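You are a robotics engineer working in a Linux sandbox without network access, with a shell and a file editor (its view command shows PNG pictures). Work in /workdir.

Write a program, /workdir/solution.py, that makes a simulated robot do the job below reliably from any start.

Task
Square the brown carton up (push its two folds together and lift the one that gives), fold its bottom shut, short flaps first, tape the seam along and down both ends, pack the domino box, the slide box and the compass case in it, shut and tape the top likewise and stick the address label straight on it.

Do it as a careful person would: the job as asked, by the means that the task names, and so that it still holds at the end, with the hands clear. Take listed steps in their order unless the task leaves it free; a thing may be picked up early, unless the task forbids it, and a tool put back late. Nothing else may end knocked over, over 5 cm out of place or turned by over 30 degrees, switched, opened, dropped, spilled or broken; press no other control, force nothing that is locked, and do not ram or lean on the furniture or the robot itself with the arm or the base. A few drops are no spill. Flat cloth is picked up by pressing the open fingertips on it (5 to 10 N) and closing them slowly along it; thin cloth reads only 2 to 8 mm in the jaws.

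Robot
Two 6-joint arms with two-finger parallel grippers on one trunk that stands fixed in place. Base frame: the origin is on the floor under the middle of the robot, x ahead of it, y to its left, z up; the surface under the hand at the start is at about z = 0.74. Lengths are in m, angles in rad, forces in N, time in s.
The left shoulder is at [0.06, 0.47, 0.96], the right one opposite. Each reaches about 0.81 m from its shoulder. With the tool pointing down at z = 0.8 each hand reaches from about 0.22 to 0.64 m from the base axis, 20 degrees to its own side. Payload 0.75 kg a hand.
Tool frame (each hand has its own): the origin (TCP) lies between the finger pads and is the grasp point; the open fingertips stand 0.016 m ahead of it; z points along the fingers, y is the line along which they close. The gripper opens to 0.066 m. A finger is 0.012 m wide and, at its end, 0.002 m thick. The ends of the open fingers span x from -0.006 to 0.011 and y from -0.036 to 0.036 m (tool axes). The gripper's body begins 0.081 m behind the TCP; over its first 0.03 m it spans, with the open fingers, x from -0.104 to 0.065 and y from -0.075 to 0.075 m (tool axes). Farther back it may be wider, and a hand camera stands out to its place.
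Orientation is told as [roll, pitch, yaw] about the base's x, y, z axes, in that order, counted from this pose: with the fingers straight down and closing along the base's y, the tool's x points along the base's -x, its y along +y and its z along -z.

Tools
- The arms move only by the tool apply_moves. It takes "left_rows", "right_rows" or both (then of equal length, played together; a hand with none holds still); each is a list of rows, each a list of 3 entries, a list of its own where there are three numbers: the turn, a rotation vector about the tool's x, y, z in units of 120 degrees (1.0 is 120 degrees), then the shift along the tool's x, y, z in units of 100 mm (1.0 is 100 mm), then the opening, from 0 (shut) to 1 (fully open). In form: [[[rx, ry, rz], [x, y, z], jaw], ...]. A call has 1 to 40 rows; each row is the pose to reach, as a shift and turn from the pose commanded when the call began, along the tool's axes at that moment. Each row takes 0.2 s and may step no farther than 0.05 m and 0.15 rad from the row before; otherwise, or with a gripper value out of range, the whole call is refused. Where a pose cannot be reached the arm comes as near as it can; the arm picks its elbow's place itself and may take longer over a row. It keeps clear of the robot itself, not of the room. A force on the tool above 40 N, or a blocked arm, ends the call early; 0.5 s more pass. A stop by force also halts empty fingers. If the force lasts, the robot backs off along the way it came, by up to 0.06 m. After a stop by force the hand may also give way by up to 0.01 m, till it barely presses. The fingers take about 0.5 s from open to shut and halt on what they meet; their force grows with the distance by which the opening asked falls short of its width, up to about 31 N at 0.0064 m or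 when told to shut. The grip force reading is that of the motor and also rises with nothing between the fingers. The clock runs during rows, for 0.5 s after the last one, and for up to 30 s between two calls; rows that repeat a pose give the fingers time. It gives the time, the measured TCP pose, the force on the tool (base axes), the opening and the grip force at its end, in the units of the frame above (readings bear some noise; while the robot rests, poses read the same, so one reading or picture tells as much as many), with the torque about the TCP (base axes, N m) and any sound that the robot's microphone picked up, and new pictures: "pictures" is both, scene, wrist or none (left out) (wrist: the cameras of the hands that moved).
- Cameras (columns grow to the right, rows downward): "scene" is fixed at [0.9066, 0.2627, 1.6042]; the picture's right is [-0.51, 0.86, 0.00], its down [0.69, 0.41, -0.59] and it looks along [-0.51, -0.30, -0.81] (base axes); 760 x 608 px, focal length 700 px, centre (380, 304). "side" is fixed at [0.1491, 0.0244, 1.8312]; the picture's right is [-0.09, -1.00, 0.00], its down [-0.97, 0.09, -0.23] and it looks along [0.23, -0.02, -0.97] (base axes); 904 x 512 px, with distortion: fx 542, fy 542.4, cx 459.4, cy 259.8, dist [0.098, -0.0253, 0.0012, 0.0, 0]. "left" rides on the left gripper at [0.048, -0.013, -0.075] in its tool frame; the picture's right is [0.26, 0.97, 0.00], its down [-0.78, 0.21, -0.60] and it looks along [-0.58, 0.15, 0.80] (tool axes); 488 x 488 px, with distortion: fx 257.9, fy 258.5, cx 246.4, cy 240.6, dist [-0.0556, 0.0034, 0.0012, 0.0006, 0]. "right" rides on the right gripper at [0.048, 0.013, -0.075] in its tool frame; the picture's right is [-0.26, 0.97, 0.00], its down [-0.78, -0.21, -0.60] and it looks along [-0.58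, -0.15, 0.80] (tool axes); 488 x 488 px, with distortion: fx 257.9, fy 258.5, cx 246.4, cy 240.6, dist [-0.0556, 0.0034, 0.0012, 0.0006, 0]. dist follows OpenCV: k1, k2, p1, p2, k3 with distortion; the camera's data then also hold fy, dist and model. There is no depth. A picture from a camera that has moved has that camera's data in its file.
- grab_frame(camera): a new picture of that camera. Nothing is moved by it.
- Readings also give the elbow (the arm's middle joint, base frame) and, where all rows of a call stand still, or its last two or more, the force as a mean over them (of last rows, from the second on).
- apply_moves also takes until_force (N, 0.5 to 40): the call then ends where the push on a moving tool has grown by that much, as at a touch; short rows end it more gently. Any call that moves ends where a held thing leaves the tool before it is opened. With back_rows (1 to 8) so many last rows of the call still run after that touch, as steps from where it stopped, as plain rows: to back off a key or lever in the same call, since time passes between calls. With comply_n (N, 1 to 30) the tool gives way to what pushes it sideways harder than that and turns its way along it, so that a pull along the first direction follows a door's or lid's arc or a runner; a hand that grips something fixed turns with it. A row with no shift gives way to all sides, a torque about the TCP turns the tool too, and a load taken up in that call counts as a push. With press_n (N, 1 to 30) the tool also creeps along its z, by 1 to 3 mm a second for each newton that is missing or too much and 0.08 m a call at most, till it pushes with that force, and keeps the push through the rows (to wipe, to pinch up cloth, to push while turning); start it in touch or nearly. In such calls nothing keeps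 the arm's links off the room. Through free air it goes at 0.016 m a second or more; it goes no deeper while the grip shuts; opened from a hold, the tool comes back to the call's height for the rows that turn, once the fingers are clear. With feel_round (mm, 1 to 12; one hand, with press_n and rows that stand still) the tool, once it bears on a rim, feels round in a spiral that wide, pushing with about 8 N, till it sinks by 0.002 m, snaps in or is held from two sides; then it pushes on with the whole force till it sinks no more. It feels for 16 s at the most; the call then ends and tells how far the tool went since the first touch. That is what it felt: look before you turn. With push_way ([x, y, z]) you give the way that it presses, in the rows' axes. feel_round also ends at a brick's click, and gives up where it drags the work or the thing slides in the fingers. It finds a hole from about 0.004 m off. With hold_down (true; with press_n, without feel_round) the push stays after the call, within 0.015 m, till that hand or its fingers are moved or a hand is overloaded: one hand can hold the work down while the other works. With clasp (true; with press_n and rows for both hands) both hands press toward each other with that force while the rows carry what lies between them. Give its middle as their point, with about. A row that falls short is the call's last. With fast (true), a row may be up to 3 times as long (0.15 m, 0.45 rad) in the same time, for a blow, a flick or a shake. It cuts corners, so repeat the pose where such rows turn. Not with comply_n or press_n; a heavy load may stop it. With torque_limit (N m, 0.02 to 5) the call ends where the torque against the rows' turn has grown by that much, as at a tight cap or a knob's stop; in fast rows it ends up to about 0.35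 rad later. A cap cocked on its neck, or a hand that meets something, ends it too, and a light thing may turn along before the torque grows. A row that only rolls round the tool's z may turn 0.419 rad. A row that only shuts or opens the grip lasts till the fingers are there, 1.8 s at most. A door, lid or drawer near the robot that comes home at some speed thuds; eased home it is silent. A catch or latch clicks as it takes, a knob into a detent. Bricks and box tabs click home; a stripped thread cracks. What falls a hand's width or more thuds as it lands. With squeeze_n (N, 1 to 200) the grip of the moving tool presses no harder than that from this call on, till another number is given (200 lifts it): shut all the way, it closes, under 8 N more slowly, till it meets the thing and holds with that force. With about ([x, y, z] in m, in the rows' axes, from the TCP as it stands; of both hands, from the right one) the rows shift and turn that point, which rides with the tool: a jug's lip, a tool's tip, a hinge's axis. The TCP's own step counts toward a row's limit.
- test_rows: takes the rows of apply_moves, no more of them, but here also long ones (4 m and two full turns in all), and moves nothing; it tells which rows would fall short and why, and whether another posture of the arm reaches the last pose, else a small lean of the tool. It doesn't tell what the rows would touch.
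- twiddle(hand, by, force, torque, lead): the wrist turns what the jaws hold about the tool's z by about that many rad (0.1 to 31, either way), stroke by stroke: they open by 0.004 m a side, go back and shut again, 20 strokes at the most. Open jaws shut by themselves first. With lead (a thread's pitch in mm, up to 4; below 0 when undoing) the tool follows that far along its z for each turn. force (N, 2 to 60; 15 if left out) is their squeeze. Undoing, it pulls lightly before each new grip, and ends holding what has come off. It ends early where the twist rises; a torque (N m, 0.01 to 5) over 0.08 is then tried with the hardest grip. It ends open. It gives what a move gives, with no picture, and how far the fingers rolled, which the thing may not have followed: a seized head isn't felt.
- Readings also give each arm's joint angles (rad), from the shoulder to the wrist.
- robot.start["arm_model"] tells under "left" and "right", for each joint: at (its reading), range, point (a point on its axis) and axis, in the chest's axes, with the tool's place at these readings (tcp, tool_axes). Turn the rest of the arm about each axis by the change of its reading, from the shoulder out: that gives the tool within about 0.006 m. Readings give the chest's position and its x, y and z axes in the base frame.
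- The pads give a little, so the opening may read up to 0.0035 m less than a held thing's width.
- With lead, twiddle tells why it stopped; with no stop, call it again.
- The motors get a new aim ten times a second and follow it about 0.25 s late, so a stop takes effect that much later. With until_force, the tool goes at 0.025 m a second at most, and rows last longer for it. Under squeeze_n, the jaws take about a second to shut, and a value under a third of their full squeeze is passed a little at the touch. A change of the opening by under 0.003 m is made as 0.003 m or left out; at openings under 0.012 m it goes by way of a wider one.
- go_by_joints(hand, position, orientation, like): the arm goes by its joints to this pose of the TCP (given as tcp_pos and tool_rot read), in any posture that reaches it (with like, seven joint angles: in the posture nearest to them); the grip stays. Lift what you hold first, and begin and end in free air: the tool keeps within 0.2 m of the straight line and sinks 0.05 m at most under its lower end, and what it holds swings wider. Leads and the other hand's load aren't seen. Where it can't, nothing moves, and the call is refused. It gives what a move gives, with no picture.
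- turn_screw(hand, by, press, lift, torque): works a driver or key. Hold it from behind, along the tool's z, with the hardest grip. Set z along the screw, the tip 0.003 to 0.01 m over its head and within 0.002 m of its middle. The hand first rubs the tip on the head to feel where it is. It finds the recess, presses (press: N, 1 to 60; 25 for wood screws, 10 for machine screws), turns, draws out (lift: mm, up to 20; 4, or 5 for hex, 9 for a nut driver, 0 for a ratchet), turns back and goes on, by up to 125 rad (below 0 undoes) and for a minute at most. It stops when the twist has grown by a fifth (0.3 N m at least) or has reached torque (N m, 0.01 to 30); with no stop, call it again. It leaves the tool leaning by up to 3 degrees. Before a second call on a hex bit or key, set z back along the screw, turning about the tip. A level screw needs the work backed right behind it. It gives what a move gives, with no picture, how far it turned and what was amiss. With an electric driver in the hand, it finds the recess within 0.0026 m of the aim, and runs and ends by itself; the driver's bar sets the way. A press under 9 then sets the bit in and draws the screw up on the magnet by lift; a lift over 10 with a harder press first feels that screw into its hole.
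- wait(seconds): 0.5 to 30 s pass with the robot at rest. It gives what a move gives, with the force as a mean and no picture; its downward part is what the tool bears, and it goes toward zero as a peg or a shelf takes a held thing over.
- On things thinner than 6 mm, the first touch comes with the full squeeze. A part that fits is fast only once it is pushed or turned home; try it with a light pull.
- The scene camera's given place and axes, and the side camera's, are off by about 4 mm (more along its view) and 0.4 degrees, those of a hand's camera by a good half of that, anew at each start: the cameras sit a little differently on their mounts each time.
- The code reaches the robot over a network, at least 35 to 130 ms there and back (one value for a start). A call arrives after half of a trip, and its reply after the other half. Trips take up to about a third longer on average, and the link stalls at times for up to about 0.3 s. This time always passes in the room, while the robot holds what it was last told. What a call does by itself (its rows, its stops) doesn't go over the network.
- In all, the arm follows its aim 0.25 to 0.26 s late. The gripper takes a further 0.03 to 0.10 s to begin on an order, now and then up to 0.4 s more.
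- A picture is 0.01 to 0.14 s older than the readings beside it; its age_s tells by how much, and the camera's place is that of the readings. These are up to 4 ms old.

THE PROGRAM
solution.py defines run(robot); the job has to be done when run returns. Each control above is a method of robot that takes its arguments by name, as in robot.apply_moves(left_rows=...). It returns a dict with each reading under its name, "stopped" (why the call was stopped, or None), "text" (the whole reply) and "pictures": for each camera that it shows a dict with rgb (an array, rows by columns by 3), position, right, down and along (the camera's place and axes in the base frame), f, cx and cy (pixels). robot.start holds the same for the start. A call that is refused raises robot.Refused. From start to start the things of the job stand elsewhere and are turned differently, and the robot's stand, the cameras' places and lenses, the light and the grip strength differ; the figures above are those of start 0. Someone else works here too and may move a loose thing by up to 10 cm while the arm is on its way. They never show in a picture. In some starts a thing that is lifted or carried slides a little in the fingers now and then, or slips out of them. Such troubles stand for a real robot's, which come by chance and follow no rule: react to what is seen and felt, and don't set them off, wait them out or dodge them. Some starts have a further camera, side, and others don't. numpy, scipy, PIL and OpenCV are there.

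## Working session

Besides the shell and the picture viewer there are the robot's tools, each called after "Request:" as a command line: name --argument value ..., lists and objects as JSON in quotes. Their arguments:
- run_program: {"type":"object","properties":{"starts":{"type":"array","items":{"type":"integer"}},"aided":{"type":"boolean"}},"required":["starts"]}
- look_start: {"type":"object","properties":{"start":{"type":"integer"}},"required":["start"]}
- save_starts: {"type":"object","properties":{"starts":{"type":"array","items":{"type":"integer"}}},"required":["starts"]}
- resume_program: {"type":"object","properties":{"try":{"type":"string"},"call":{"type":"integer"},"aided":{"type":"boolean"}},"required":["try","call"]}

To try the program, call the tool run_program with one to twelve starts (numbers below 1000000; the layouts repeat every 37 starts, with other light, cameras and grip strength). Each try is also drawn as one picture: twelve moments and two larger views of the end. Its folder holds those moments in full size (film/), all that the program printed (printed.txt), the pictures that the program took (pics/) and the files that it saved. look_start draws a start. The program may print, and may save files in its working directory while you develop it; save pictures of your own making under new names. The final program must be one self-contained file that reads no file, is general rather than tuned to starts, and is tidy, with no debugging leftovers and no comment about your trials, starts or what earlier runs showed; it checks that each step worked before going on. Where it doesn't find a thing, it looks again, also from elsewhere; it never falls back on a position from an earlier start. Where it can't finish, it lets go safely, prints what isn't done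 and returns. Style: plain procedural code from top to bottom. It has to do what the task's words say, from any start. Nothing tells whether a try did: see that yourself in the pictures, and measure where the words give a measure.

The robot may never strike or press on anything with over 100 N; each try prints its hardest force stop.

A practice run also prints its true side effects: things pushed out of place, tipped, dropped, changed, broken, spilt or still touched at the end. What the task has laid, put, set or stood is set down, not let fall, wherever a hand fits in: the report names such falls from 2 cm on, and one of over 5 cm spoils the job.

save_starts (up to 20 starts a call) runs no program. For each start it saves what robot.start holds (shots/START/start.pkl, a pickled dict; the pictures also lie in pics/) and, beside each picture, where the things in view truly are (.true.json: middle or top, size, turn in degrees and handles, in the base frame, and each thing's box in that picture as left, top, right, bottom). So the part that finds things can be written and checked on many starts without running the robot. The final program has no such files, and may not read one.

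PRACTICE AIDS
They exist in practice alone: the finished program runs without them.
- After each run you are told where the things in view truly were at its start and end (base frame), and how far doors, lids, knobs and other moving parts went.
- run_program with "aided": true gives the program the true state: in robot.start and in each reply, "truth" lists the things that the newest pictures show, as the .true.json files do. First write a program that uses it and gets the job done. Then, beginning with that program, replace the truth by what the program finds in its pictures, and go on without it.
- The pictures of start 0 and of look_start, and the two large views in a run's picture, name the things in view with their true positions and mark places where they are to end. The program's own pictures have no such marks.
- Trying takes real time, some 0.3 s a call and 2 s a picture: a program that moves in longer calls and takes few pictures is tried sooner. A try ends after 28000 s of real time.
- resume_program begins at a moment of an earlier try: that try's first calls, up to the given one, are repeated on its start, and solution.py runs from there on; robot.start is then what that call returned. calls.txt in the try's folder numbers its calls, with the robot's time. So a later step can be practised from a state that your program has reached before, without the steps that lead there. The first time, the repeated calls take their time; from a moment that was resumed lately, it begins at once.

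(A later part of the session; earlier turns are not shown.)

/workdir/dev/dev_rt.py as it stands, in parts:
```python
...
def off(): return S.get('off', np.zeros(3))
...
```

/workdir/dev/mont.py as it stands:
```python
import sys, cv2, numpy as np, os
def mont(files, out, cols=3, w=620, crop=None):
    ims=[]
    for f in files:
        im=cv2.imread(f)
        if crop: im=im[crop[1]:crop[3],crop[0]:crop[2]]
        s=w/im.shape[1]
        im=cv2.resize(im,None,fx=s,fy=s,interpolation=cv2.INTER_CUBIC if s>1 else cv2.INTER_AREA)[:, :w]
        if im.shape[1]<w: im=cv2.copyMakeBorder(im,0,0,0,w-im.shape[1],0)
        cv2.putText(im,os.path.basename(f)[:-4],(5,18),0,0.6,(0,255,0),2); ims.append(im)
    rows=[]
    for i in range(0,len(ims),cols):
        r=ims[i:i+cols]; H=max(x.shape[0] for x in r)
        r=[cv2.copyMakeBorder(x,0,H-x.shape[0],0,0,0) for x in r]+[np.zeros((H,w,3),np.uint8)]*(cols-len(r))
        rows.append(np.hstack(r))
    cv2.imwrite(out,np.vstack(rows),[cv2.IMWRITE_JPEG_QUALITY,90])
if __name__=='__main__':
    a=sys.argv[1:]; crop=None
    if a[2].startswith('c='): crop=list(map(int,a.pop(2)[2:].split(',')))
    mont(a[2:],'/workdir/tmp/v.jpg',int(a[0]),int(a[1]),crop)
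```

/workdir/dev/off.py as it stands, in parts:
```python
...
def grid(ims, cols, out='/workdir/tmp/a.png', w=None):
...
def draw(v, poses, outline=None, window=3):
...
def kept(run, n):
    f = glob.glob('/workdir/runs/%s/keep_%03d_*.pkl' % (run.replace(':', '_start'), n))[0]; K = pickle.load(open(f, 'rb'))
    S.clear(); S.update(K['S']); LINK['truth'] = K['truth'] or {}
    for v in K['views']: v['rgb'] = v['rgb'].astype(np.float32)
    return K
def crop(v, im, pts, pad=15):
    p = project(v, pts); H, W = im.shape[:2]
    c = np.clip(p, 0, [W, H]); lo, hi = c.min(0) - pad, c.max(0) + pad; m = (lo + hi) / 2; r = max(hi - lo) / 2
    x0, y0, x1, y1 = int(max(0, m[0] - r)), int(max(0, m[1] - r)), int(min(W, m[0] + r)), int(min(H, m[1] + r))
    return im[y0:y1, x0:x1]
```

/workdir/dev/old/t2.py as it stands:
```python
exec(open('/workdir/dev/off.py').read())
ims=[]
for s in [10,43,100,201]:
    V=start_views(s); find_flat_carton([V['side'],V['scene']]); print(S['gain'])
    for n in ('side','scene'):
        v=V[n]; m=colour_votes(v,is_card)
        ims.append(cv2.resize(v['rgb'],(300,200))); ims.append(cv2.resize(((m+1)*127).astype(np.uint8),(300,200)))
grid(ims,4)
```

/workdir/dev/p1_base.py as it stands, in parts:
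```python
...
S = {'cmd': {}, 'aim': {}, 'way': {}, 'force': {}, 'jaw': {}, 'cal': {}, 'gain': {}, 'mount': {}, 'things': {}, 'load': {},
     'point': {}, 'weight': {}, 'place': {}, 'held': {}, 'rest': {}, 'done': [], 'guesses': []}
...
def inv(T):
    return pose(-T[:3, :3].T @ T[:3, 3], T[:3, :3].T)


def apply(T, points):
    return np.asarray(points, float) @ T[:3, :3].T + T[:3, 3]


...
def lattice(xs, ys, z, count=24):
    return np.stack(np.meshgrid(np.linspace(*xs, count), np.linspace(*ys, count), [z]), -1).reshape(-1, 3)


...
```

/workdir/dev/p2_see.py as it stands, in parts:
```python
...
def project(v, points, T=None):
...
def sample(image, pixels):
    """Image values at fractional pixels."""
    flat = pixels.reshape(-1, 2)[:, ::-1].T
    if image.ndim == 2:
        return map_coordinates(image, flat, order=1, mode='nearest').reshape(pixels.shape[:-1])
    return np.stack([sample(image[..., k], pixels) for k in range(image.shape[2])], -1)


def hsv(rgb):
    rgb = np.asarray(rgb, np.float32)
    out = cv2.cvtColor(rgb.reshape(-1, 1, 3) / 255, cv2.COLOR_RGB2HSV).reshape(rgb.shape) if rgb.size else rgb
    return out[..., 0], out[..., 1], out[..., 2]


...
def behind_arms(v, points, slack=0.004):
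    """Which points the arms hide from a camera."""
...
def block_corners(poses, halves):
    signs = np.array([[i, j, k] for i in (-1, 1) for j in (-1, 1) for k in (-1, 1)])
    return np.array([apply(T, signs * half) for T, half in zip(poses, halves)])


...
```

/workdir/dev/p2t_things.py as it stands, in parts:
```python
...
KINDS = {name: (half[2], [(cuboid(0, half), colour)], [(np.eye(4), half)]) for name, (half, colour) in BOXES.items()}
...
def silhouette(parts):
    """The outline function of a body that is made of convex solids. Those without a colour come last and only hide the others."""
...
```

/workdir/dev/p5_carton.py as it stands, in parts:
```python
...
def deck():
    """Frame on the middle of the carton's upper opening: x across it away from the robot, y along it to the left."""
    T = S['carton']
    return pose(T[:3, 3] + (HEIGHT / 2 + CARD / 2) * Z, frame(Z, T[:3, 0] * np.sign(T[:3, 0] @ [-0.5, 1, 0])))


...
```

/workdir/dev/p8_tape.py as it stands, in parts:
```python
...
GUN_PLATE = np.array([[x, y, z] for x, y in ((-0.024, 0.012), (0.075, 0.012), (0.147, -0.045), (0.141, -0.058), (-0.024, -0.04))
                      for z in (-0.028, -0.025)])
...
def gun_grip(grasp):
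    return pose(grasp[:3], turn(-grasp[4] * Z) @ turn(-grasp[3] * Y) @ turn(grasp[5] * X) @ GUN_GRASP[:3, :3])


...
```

View /workdir/tmp/a.png

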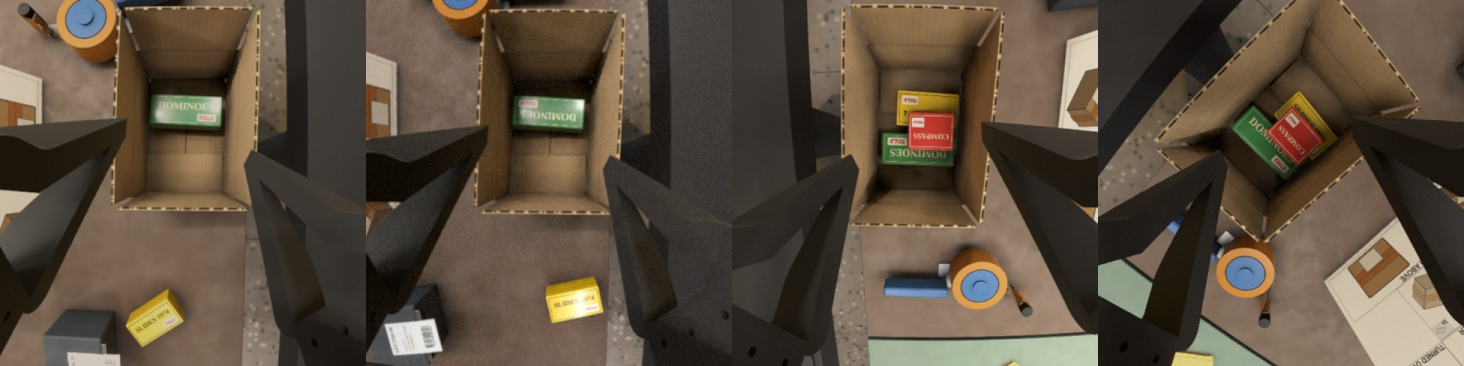

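```bash
cd /workdir/dev; cat > /tmp/in2.py <<'E'
exec(open('/workdir/dev/off.py').read())
for f in sorted(glob.glob('/workdir/runs/079*/keep_*_in.pkl')):
    r,n=f.split('/')[-2],int(f.split('_')[-2]); K=kept(r,n); v=K['views'][0]
    P=apply(deck(), lattice((-0.065, 0.065), (-0.1, 0.1), -0.055, 40)); c=sample(cv2.GaussianBlur(v['rgb'],(0,0),1.5), project(v,P)); ok=~behind_arms(v,P); h,s,val=hsv(c)
    print(r[4:],n,*['%.2f'%np.mean(((h-lo)%360<hi-lo)&(s>sm)&(val>vm)&ok) for lo,hi,sm,vm in ((85,165,.1,.2),(43,70,.2,.4),(335,374,.15,.25))])
E
python3 /tmp/in2.py | awk '{printf "%s | ", $0} END{print ""}'; cd /workdir/runs; for s in 1 7 16; do echo "## $s"; sed -n '/MARK wall/,/SOUNDS/p' 079_start$s/log.txt | sed '/SOUNDS/q' | grep -v "FIT\|enter\|MARK" | sed 's/  */ /g; s/, /,/g' | cut -c1-120 | tail -17; done
```

```text
start12 580 0.00 0.00 0.00 | start12 630 0.21 0.01 0.00 | start12 662 0.17 0.13 0.00 | start12 690 0.13 0.04 0.14 | start16 412 0.20 0.00 0.00 | start16 442 0.20 0.15 0.00 | start16 475 0.08 0.07 0.14 | start17 461 0.21 0.00 0.00 | start17 491 0.20 0.14 0.00 | start17 575 0.09 0.08 0.16 | start22 493 0.14 0.00 0.00 | start22 523 0.13 0.00 0.00 | start22 567 0.14 0.00 0.00 | start22 611 0.13 0.00 0.00 | start22 655 0.14 0.00 0.00 | start5 445 0.18 0.00 0.00 | start5 469 0.17 0.00 0.00 | start5 507 0.18 0.00 0.00 | start5 545 0.17 0.00 0.00 | start5 583 0.17 0.00 0.00 | 
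## 1
 134 12 20 3.0 F7.0 [ -9 151 -3] tw 0.5 p -0.0 tilt 88 F [-6 -1 -6] w21.6 
 133 4 20 0.0 F0.0 [ -2 133 1] tw 0.8 p -0.1 tilt 89 F [ 6 2 -1] w21.6 
 133 4 64 -1.0 F0.0 [ -2 132 6] tw 0.4 p -0.4 tilt 89 F [-5 -4 -4] w21.6 
 GUN [-69 -18 -7] [46.7 0.7 0.2] at [ 0 127 3] true [ -2 132 6] lean 65 F [-5 -4 -4] w21.6 119/161 78/131 76/130 
 131 -4 64 0.7 F0.0 [ -3 135 -5] tw 0.4 p 0.7 tilt 89 F [ 6 6 -4] w21.6 
 125 -6 63 -1.7 F-2.0 [ -1 124 1] tw -0.1 p 0.6 tilt 89 F [ 5 8 -4] w21.6 
 125 -8 62 -4.0 F-4.0 [-4 95 11] tw -0.8 p -1.5 tilt 88 F [ 5 4 -4] w21.6 
 125 -30 61 -4.0 F-4.0 [-1 91 10] tw 0.5 p -1.7 tilt 87 F [0 2 1] w21.6 rip
 125 -40 60 -4.0 F-4.0 [-2 89 10] tw 1.6 p -1.9 tilt 86 F [1 3 1] w21.6 
 128 -40 46 -4.0 F-2.5 [ 2 84 9] tw 2.6 p -2.4 tilt 87 F [5 2 4] w22.0 
 130 -40 38 -4.0 F-2.5 [ 1 82 9] tw 3.0 p -2.4 tilt 88 F [2 2 4] w22.0 
 131 -40 33 -4.0 F-2.5 [ 2 82 9] tw 3.0 p -2.7 tilt 88 F [2 3 5] w22.0 
 131 -40 29 -4.0 F-2.5 [ 2 80 9] tw 3.4 p -3.1 tilt 88 F [4 3 7] w22.0 
 150 -40 36 -3.0 F0.0 [ 1 103 10] tw 7.1 p -2.4 tilt 88 F [-3 -4 3] w23.0 
 140 50 45 -3.0 F0.0 [-10 139 58] tw -0.6 p -3.1 tilt 89 F [-4 -3 -5] w21.6 rip
 GUN [-67 -18 -8] [43.3 -1.2 -0.5] at [-10 44 94] true [-8 48 96] lean 47 F [ 5 3 -3] w21.6 171/224 61/117 42/137 snap
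 SOUNDS ['heard: ripheard: rip','heard: ripheard: ripheard: rip,rip,rip,rip','heard: rip'] False
## 7
 134 12 20 3.0 F7.0 [-17 156 -8] tw -0.1 p -1.2 tilt 87 F [-5 -2 -7] w21.7 rip
 133 4 20 0.0 F0.0 [-11 136 -4] tw 0.5 p -1.3 tilt 88 F [ 6 2 -3] w21.7 
 133 4 64 -1.0 F0.0 [-11 133 -2] tw -0.1 p -1.2 tilt 89 F [-3 -3 -4] w21.7 
 GUN [-72 -17 -10] [46. 0.6 0.1] at [-10 128 2] true [-11 133 -2] lean 65 F [-3 -3 -4] w21.7 87/146 87/167 69/138 
 131 -4 64 0.6 F0.0 [ -5 138 -14] tw -0.3 p 0.9 tilt 89 F [ 5 5 -4] w21.7 
 125 -6 63 -1.7 F-2.0 [ -5 126 -9] tw -0.8 p -0.3 tilt 89 F [ 6 6 -4] w21.9 
 125 -8 62 -4.0 F-4.0 [-11 126 -18] tw -6.3 p -3.4 tilt 91 F [ 4 6 -4] w23.1 
 125 -30 61 -4.0 F-4.0 [-10 128 -36] tw -6.8 p -3.4 tilt 92 F [ 1 3 -2] w23.1 
 125 -40 60 -4.0 F-4.0 [-12 127 -44] tw -6.6 p -4.0 tilt 92 F [ 1 4 -2] w23.1 
 128 -40 46 -4.0 F-2.5 [-12 127 -47] tw -6.9 p -3.4 tilt 91 F [ 5 5 -4] w23.1 
 130 -40 38 -4.0 F-2.5 [-10 129 -44] tw -6.7 p -3.1 tilt 91 F [ 4 4 -4] w23.1 
 131 -40 33 -4.0 F-2.5 [ -9 132 -44] tw -7.2 p -3.1 tilt 91 F [ 6 4 -4] w23.1 
 131 -40 29 -4.0 F-2.5 [ -9 133 -43] tw -7.0 p -2.9 tilt 91 F [ 5 4 -4] w23.1 
 150 -40 36 -3.0 F0.0 [-12 166 -49] tw -6.4 p -2.7 tilt 91 F [-4 -2 -5] w23.1 
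 140 50 45 -3.0 F0.0 [ -9 156 40] tw -6.4 p -2.2 tilt 92 F [-5 -4 -5] w23.0 
 GUN [-74 -16 -12] [41.8 -5.8 0.2] at [-13 54 79] true [-8 63 78] lean 42 F [ 6 3 -2] w23.0 54/155 56/115 32/138 
 SOUNDS ['heard: ripheard: rip','heard: ripheard: rip,rip,rip,ripheard: rip',''] False
## 16
 134 12 20 3.0 F7.0 
 133 4 20 0.0 F0.0 
 133 4 64 -1.0 F0.0 
 GUN [-68 -16 -8] [46.7 0.7 -0.1] at [ 1 128 7] true [ -4 135 6] lean 66 F [-6 -4 -5] w21.7 87/152 83/113 80/137 
 131 -4 64 0.7 F0.0 
 125 -6 63 -1.7 F-2.0 
 125 -8 62 -4.0 F-4.0 rip
 125 -30 61 -4.0 F-4.0 rip
 125 -40 60 -4.0 F-4.0 
 128 -40 46 -4.0 F-2.5 
 130 -40 38 -4.0 F-2.5 
 131 -40 33 -4.0 F-2.5 
 131 -40 29 -4.0 F-2.5 snap
 150 -40 36 -3.0 F0.0 
 140 50 45 -3.0 F0.0 
 GUN [-67 -15 -12] [45. -2.3 -1.2] at [-5 47 89] true [-7 58 86] lean 46 F [ 6 2 -2] w22.3 90/171 113/157 34/125 
 SOUNDS ['heard: rip','heard: ripheard: ripheard: rip,rip,rip,rip,rip','heard: ripheard: rip'] True
```

```bash
cd /workdir/runs; sed -n '/MARK wall/,/MARK near/p' 079_start7/log.txt | sed '/MARK near/q' | grep -v "FIT\|enter\|MARK" | sed 's/  */ /g; s/, /,/g' | cut -c1-110; cat /tmp/t2.py; ls 079_start7/keep_*tape*; python3 /tmp/t2.py 079:7 380
```

```text
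 -138 -40 0 0.0 F0.0 [ -3 -134 -38] tw -0.5 p 0.5 tilt 90 F [ 0 -1 -2] w21.7 
 -125 -40 0 4.0 F4.0 [ -4 -126 -42] tw 6.1 p 1.3 tilt 90 F [ 3 -5 -3] w23.1 rip
 -125 -27 0 5.0 F5.0 [ -1 -124 -28] tw 6.8 p 0.7 tilt 90 F [-5 -2 -7] w23.5 rip
 -125 -1 0 5.0 F5.0 [ 0 -123 2] tw 7.8 p 0.7 tilt 89 F [-5 0 -5] w23.6 rip
 -127 0 0 3.0 F0.0 [ 2 -125 1] tw 1.7 p 2.2 tilt 92 F [ 5 -4 -2] w21.9 
 -127 12 6 2.5 F0.0 [ 4 -118 6] tw 0.6 p 2.2 tilt 91 F [ 8 -6 -1] w21.7 
 -120 20 14 2.5 F0.0 [ 7 -109 13] tw 0.6 p 2.5 tilt 91 F [ 7 -3 -2] w21.7 
 -105 20 20 2.5 F0.0 [ 6 -93 13] tw 0.3 p 2.5 tilt 91 F [ 6 -2 -2] w21.7 
 -104 12 20 2.5 F8.0 [ 5 -93 13] tw 0.4 p 0.7 tilt 91 F [ 1 1 11] w21.7 
 -56 12 20 2.5 F8.0 [ -4 -53 13] tw 0.4 p 0.3 tilt 90 F [ 4 -2 7] w21.7 rip
 105 12 20 3.0 F8.0 [-5 90 13] tw 3.9 p -0.5 tilt 89 F [-2 -2 7] w22.3 rip,rip,rip,rip
 134 12 20 3.0 F7.0 [-17 156 -8] tw -0.1 p -1.2 tilt 87 F [-5 -2 -7] w21.7 rip
 133 4 20 0.0 F0.0 [-11 136 -4] tw 0.5 p -1.3 tilt 88 F [ 6 2 -3] w21.7 
 133 4 64 -1.0 F0.0 [-11 133 -2] tw -0.1 p -1.2 tilt 89 F [-3 -3 -4] w21.7 
 GUN [-72 -17 -10] [46. 0.6 0.1] at [-10 128 2] true [-11 133 -2] lean 65 F [-3 -3 -4] w21.7 87/146 87/167 69/
exec(open('/workdir/dev/off.py').read())
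run=sys.argv[1]; ims=[]
for f in sorted(glob.glob('/workdir/runs/%s/keep_*_tape.pkl'%run.replace(':','_start'))):
    K=kept(run,int(f.split('_')[-2]))
    for v in K['views']: ims.append(crop(v,np.clip(v['rgb'],0,255),block_corners(*S['things']['carton']).reshape(-1,3)))
grid(ims,4,w=int(sys.argv[2]) if len(sys.argv)>2 else 380)
079_start7/keep_1110_tape.pkl
079_start7/keep_427_tape.pkl
079_start7/keep_564_tape.pkl
079_start7/keep_703_tape.pkl
079_start7/keep_840_tape.pkl
079_start7/keep_975_tape.pkl
```

View /workdir/tmp/a.png

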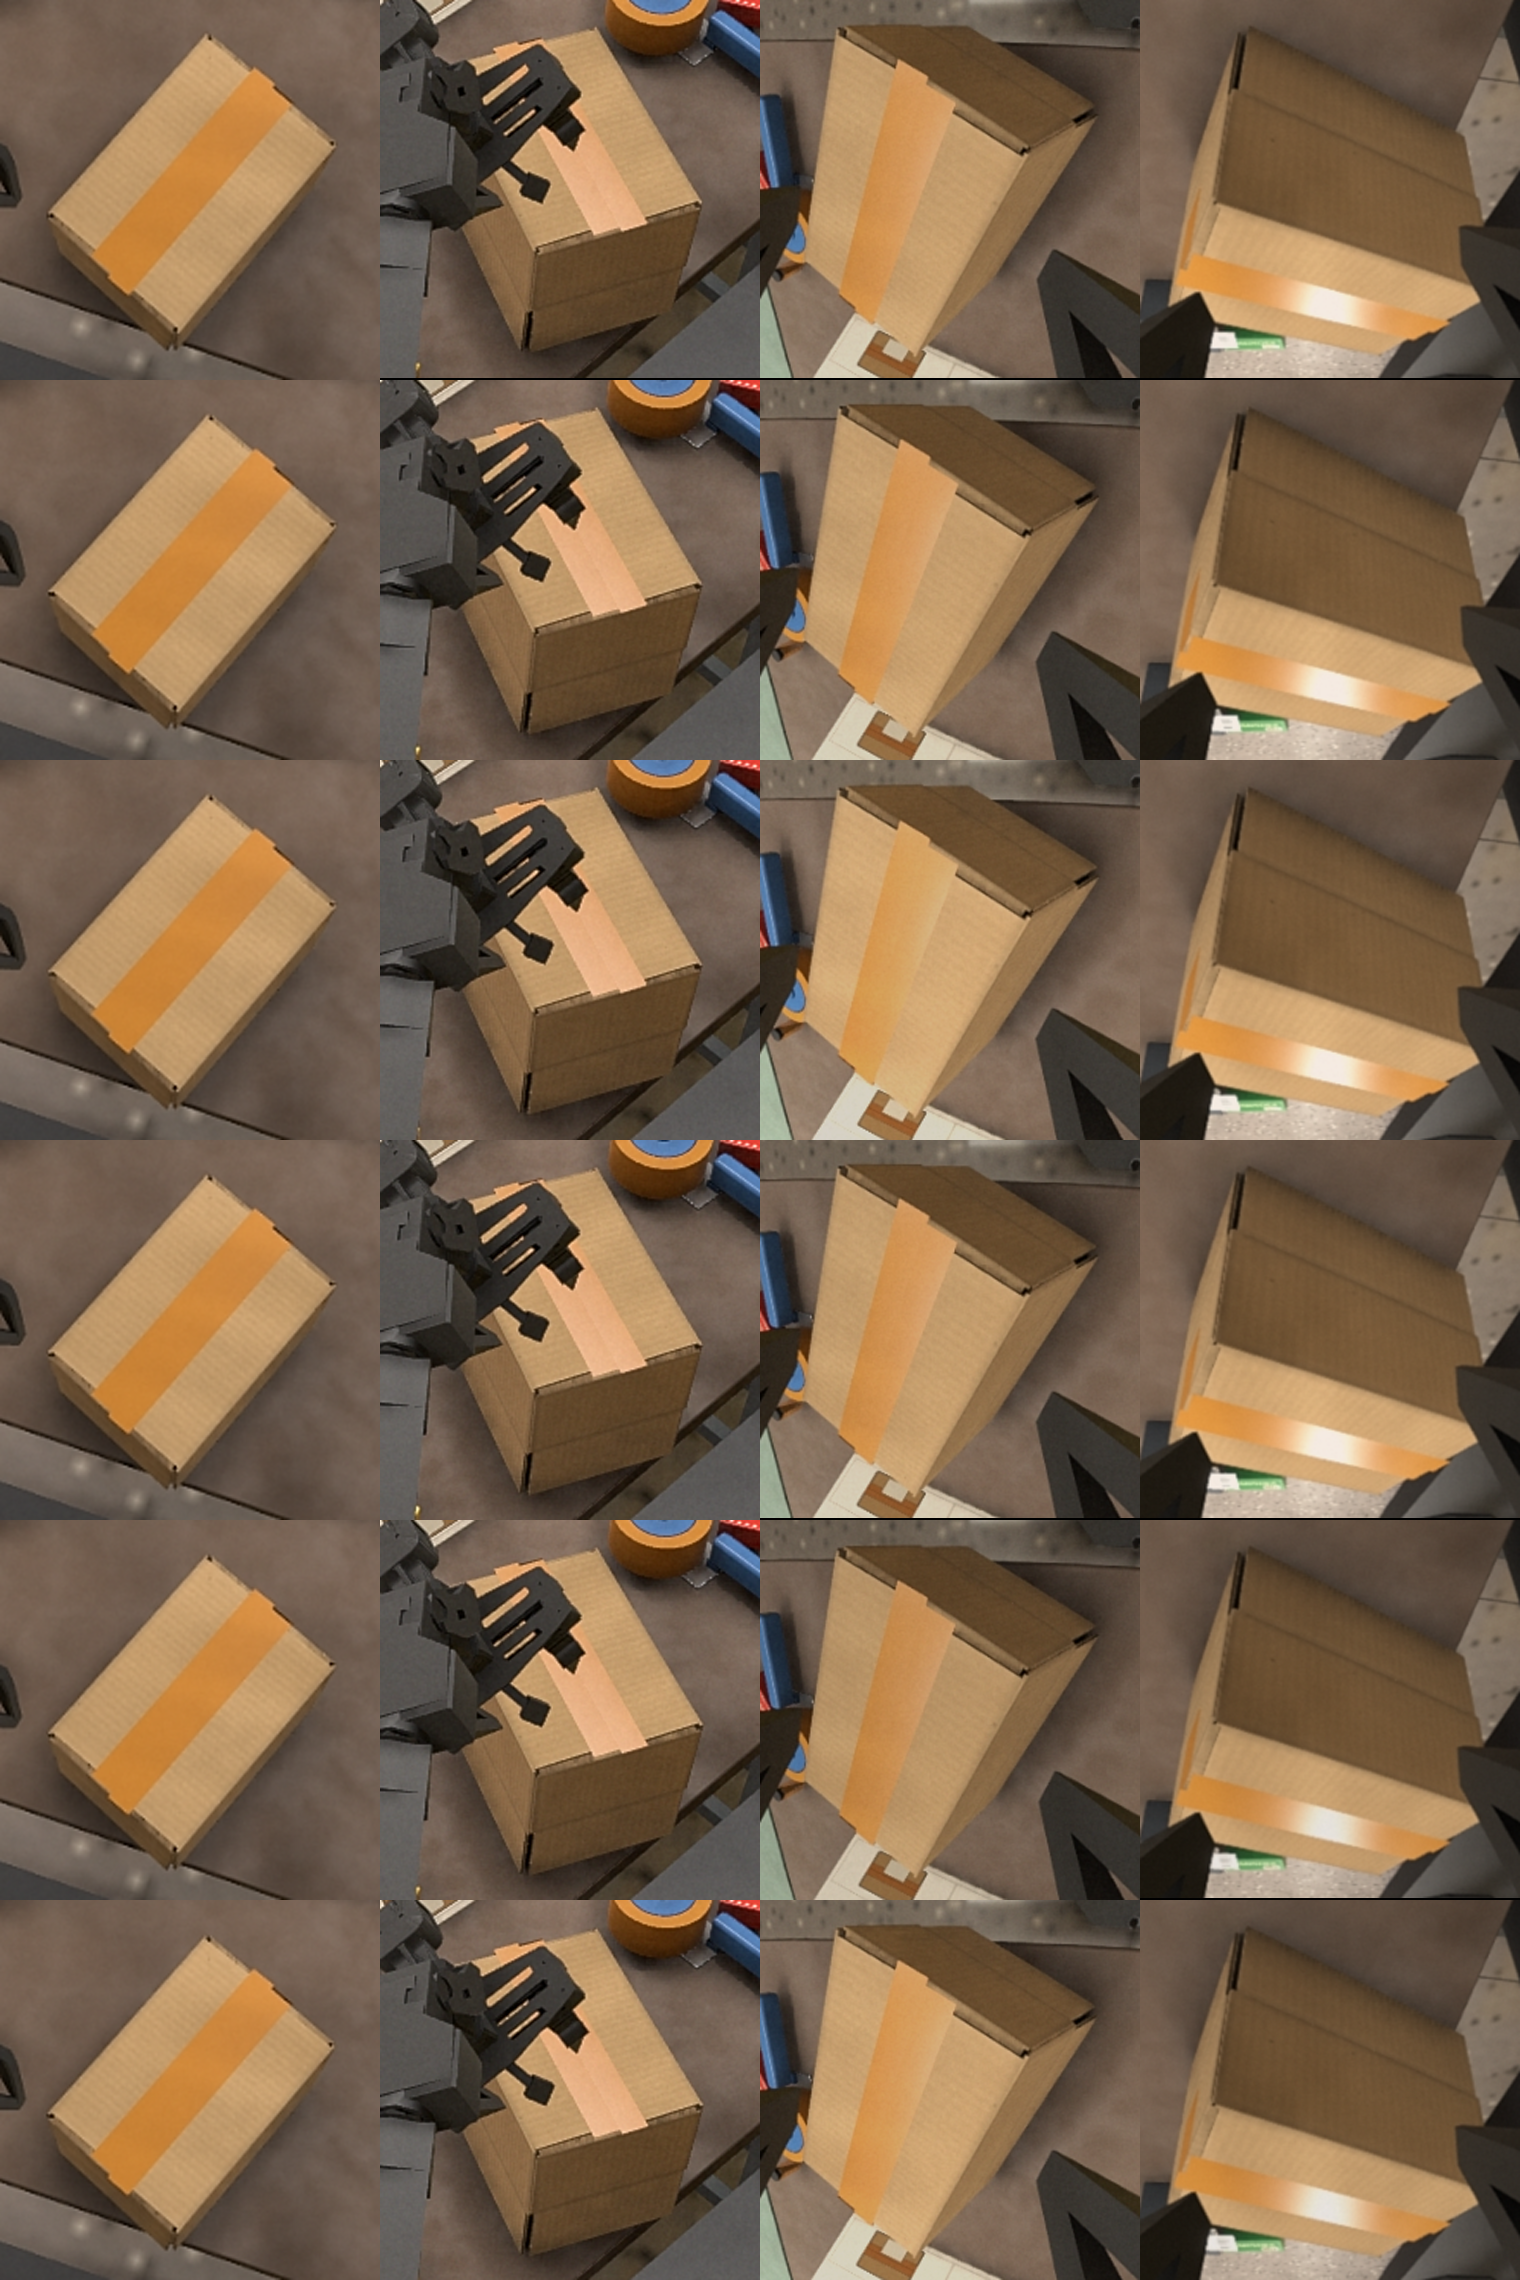

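```bash
cd /workdir/runs; grep -n "snap" 079_start7/log.txt | sed 's/  */ /g' | cut -c1-150 | head -5; for s in 1 7; do echo "## $s"; grep -E "^ +(134|125) +(12|-8|-30) " 079_start$s/log.txt | sed 's/  */ /g; s/, /,/g; s/ tilt.*w/ w/' | cut -c1-70 | paste - - - ; done; for d in 076_start9 076_start12 076_start5; do grep -E "^ +(134|125) +(12|-8|-30) " $d/log.txt | sed 's/  */ /g; s/, /,/g; s/ tilt.*w/ w/' | cut -c1-70 | paste - - - ; done; sed -n '/MARK wall/,/TROUBLE/p' 079_start3/log.txt | sed 's/  */ /g' | cut -c1-120 | tail -4; grep -E "GUN|seam" 079_start3/log.txt | sed 's/  */ /g'| cut -c1-130; sed -n 2051p /workdir/solution.py
```

```text
207: GUN [-64 -16 -10] [49.1 0.4 -0.2] at [-221 -382 -96] true [-222 -382 -91] lean 38 F [ 0 1 -6] w21.7 52/67 63/140 118/151 snap
277: GUN [-64 -16 -12] [48.8 0.3 -0.3] at [-224 -383 -97] true [-224 -383 -92] lean 39 F [ 1 -1 -6] w21.7 52/67 61/136 122/149 snap
346: GUN [-66 -16 -13] [49. 0.2 -0.5] at [-224 -384 -99] true [-224 -384 -94] lean 38 F [ 1 -1 -7] w21.7 52/67 70/140 119/152 snap
415: GUN [-66 -16 -12] [47. -0.2 -0.3] at [-226 -389 -88] true [-226 -388 -85] lean 41 F [ 1 -1 -6] w21.7 52/69 52/135 120/147 snap
484: GUN [-65 -16 -10] [48.8 0.3 -0.3] at [-225 -384 -95] true [-226 -384 -90] lean 39 F [ 1 -1 -6] w21.7 52/66 62/137 118/152 snap
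## 1
 134 12 20 3.0 F7.0 [ -9 151 -3] tw 0.5 p -0.0 w21.6 	 125 -8 62 -4.0 F-4.0 [-4 95 11] tw -0.8 p -1.5 w21.6 	 125 -30 61 -4.0 F-4.0 [-1 91 10] tw 0.5 p -1.7 w21.6 rip
 134 12 20 3.0 F7.0 [-11 150 -3] tw 0.6 p -0.8 w21.6 	 125 -8 62 -4.0 F-4.0 [-1 96 10] tw -0.6 p -0.6 w21.6 	 125 -30 61 -4.0 F-4.0 [ 0 92 9] tw 0.1 p -1.1 w21.6 
 134 12 20 3.0 F7.0 [-11 148 -3] tw 1.0 p -1.0 w21.6 	 125 -8 62 -4.0 F-4.0 [ 1 97 10] tw -0.7 p -0.5 w21.6 	 125 -30 61 -4.0 F-4.0 [ 1 92 11] tw 0.5 p -0.9 w21.6 rip
 134 12 20 3.0 F7.0 [ -7 149 -4] tw 0.8 p 0.3 w21.6 	 125 -8 62 -4.0 F-4.0 [ 4 100 7] tw -0.6 p 0.4 w21.6 	 125 -30 61 -4.0 F-4.0 [ 5 100 -8] tw -0.8 p 0.6 w21.6 
 134 12 20 3.0 F7.0 [ -6 151 -3] tw 0.1 p 0.4 w21.6 snap	 125 -8 62 -4.0 F-4.0 [ 5 97 12] tw 0.5 p 0.7 w21.6 	 125 -30 61 -4.0 F-4.0 [ 6 96 -6] tw 0.7 p 0.5 w21.6 
## 7
 134 12 20 3.0 F7.0 [-17 156 -8] tw -0.1 p -1.2 w21.7 rip	 125 -8 62 -4.0 F-4.0 [-11 126 -18] tw -6.3 p -3.4 w23.1 	 125 -30 61 -4.0 F-4.0 [-10 128 -36] tw -6.8 p -3.4 w23.1 
 134 12 20 3.0 F7.0 [-14 154 -7] tw 0.0 p -0.5 w21.7 	 125 -8 62 -4.0 F-4.0 [-10 126 -16] tw -5.7 p -3.2 w23.0 	 125 -30 61 -4.0 F-4.0 [-10 126 -34] tw -6.0 p -3.5 w23.0 
 134 12 20 3.0 F7.0 [-14 152 -9] tw 0.4 p -0.4 w21.7 	 125 -8 62 -4.0 F-4.0 [ -9 126 -14] tw -5.0 p -3.2 w22.8 	 125 -30 61 -4.0 F-4.0 [ -8 128 -34] tw -6.5 p -3.2 w22.9 
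 134 12 20 3.0 F7.0 [-11 155 -6] tw 0.2 p -0.3 w21.7 	 125 -8 62 -4.0 F-4.0 [-12 127 -17] tw -6.4 p -3.5 w23.0 	 125 -30 61 -4.0 F-4.0 [ -8 126 -32] tw -6.0 p -3.4 w23.0 
 134 12 20 3.0 F7.0 [-11 154 -10] tw 0.4 p -0.2 w21.7 rip	 125 -8 62 -4.0 F-4.0 [-11 126 -16] tw -5.6 p -3.4 w22.7 	 125 -30 61 -4.0 F-4.0 [-13 125 -32] tw -5.5 p -3.9 w22.7 
 134 12 20 3.0 F7.0 [-10 152 -8] tw 0.2 p 0.2 w21.7 	 125 -8 62 -4.0 F-4.0 [-10 126 -15] tw -5.4 p -3.7 w22.9 	 125 -30 61 -4.0 F-4.0 [-11 127 -34] tw -6.1 p -3.6 w23.0 
 134 12 20 3.0 F7.0 [ -9 149 -6] tw 1.1 p 0.4 w21.7 	 125 -8 62 -4.0 F-4.0 [ -6 127 -8] tw -3.3 p -2.3 w22.2 rip	 125 -30 61 -4.0 F-4.0 [-10 128 -26] tw -4.3 p -4.1 w22.2 rip
 134 12 20 3.0 F7.0 [-10 145 -5] tw 1.8 p 0.1 w21.7 rip	 125 -8 62 -4.0 F-4.0 [ -6 127 -7] tw -3.6 p -1.2 w22.0 rip	 125 -30 61 -4.0 F-4.0 [ -5 126 -24] tw -3.5 p -1.5 w22.0 rip
 134 12 20 3.0 F7.0 [ -5 148 -1] tw 1.9 p 0.6 w21.7 	 125 -8 62 -4.0 F-4.0 [ -2 125 5] tw -2.7 p -2.3 w21.7 	 125 -30 61 -4.0 F-4.0 [ -3 126 5] tw -1.8 p -3.7 w21.7 
 134 12 20 3.0 F7.0 [-12 150 -8] tw 0.6 p -0.3 w21.7 	 125 -8 62 -4.0 F-4.0 [ -3 127 -2] tw -2.9 p -1.8 w22.0 rip	 125 -30 61 -4.0 F-4.0 [ -3 128 -20] tw -3.9 p -2.3 w22.4 
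 134 12 20 3.0 F7.0 [ -8 145 -5] tw 1.9 p 0.1 w21.6 rip	 125 -8 62 -4.0 F-4.0 [ -9 126 -13] tw -5.2 p -2.4 w22.2 rip	 125 -30 61 -4.0 F-4.0 [ -7 126 -29] tw -5.2 p -2.3 w22.2 rip
 -125 -36 0 7.0 F7.0 
 -125 -34 0 8.0 F8.0 
 -125 -32 0 9.0 F9.0 
TROUBLE 0 an arm does not reach @ tape_seam:2097 lay_tape:2051 roll_to:2008 #354
 GUN [-62 -18 -15] [45.5 1.3 1.2] at [-171 -343 -82] true [-173 -344 -82] lean 39 F [ 0 0 -6] w21.5 85/99 34/60 97/147 
 seam 0.4334982147065402
 GUN [-63 -16 -22] [51.8 1.9 -0.3] at [ 14 -160 29] true [ 3 -154 32] lean 15 F [-6 3 -8] w21.5 17/57 102/129 52/123 
TROUBLE 0 an arm does not reach @ tape_seam:2097 lay_tape:2051 roll_to:2008 #354
    roll_to(-END, -0.027, 0, force + 1, force + 1)
```

```bash
cd /workdir/runs; sed -n '/  seam/,/TROUBLE/p' 079_start3/log.txt | sed 's/  */ /g; s/, /,/g' | cut -c1-140; python3 - <<'E'
exec(open('/workdir/dev/off.py').read())
fs=sorted(glob.glob('/workdir/runs/079_start3/keep_*_gun.pkl')); print(fs)
K=kept('079:3',int(fs[-1].split('_')[-2])); P=(K['T']@inv(gun_grip(K['g'])))[None]
pts=np.vstack([block_corners(*S['things']['carton']).reshape(-1,3),K['T'][:3,3]])
ims=[crop(v,draw(v,P,silhouette(KINDS['tape gun'][1]+[(GUN_PLATE,None)])),pts) if v['name']!='right' else draw(v,P,silhouette(KINDS['tape gun'][1]+[(GUN_PLATE,None)])) for v in K['views']]
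grid(ims,3,w=420)
E
```

```text
 seam 0.4334982147065402
 enter left hold_flaps 0.44 0
 FIT [ 0.361 -0.013 0.864] yaw -22 89,51,90,53,87,1,1,1,0 0.72 65/82 25/30 69/89 err [ 0 -2 0] dev [2 0 2]
 FIT [ 0.361 -0.013 0.864] yaw -22 88,90,90,91,87,1,1,1,0 0.61 69/112 21/27 48/67 err [ 0 -1 0] dev [1 1 3]
 GUN [-63 -16 -22] [51.8 1.9 -0.3] at [ 14 -160 29] true [ 3 -154 32] lean 15 F [-6 3 -8] w21.5 17/57 102/129 52/123 
== MARK wall 347
 -138 -40 0 0.0 F0.0 
 -125 -40 0 4.0 F4.0 
 -125 -38 0 5.0 F5.0 
 -125 -37 0 6.0 F6.0 
 -125 -36 0 7.0 F7.0 
 -125 -34 0 8.0 F8.0 
 -125 -32 0 9.0 F9.0 
TROUBLE 0 an arm does not reach @ tape_seam:2097 lay_tape:2051 roll_to:2008 #354
['/workdir/runs/079_start3/keep_334_gun.pkl', '/workdir/runs/079_start3/keep_347_gun.pkl']
```

View /workdir/tmp/a.png

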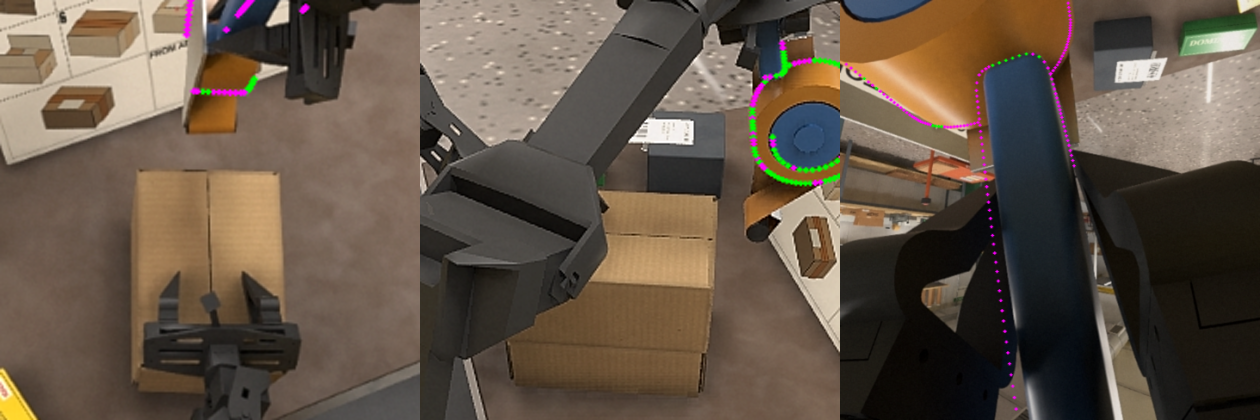

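```bash
cd /workdir/runs/079_start3; sed -n '345,362p' calls.txt | cut -c1-150; ls pics | grep png | tail -32 | tr '\n' ' '
```

```text
345 499.0 s grab_frame
346 499.2 s grab_frame
347 499.3 s grab_frame
348 501.7 s apply_moves
349 502.9 s apply_moves
350 504.1 s apply_moves
351 505.4 s apply_moves
352 506.6 s apply_moves
353 507.9 s apply_moves
354 509.1 s apply_moves
355 509.2 s grab_frame
356 509.4 s grab_frame
357 510.2 s go_by_joints
358 511.1 s go_by_joints
359 512.5 s apply_moves
360 514.4 s apply_moves
361 521.9 s apply_moves
362 522.2 s grab_frame
350_right.png 352_side.png 353_scene.png 354_right.png 359_side.png 360_scene.png 361_right.png 363_side.png 364_scene.png 365_left.png 368_side.png 369_scene.png 370_left.png 372_side.png 373_scene.png 374_right.png 382_side.png 383_scene.png 389_side.png 390_scene.png 396_side.png 397_scene.png 403_side.png 404_scene.png 410_side.png 411_scene.png 417_side.png 418_scene.png 419_side.png 420_scene.png 421_left.png 422_right.png 
```

```bash
cd /workdir/dev; python3 mont.py 2 620 ../runs/079_start3/pics/382_side.png ../runs/079_start3/pics/383_scene.png
```

```text
(no output)
```

View /workdir/tmp/v.jpg

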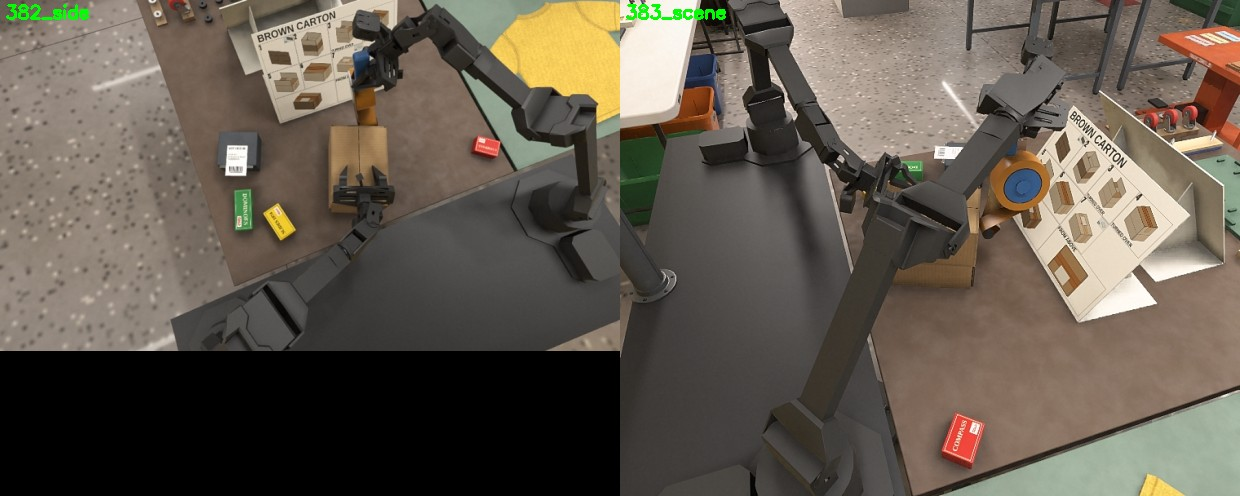

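```bash
cd /workdir/runs/079_start3/pics; python3 - <<'E'
import cv2,numpy as np
a=[cv2.resize(cv2.imread(f)[y:y+260,x:x+200],None,fx=1.8,fy=1.8,interpolation=cv2.INTER_CUBIC) for f,x,y in (('372_side.png',430,70),('382_side.png',430,70),('373_scene.png',310,130),('383_scene.png',310,130))]
cv2.imwrite('/workdir/tmp/a.png',np.hstack(a))
E
cat 372_side.json | head -c 300; grep -n "FIT\| C " ../log.txt | tail -4 | cut -c1-150
```

```text
{"position": [0.1767, 0.1882, 1.7841], "right": [-0.3759, -0.9267, 0.0], "down": [-0.9022, 0.3659, -0.2281], "along": [0.2114, -0.0857, -0.9736], "f": 478.0, "cx": 459.4, "cy": 259.8, "fy": 478.4, "dist": [0.098, -0.0253, 0.0012, 0.0, 0], "model": "radial", "age_s": 0.028}172:     C [0.279, -0.058, 0.864] yaw -23.0 tilt 90 corner ? ? bottom 52,88,53,88 top 0,0,0,?
179:     C [0.279, -0.058, 0.864] yaw -23.0 tilt 90 corner ? ? bottom 52,88,53,88 top 0,0,0,?
186:     C [0.279, -0.058, 0.864] yaw -23.0 tilt 90 corner ? ? bottom 52,88,53,88 top 0,0,0,?
195:     C [0.279, -0.058, 0.864] yaw -23.0 tilt 90 corner ? 89 bottom 52,88,53,88 top 0,0,0,?
```

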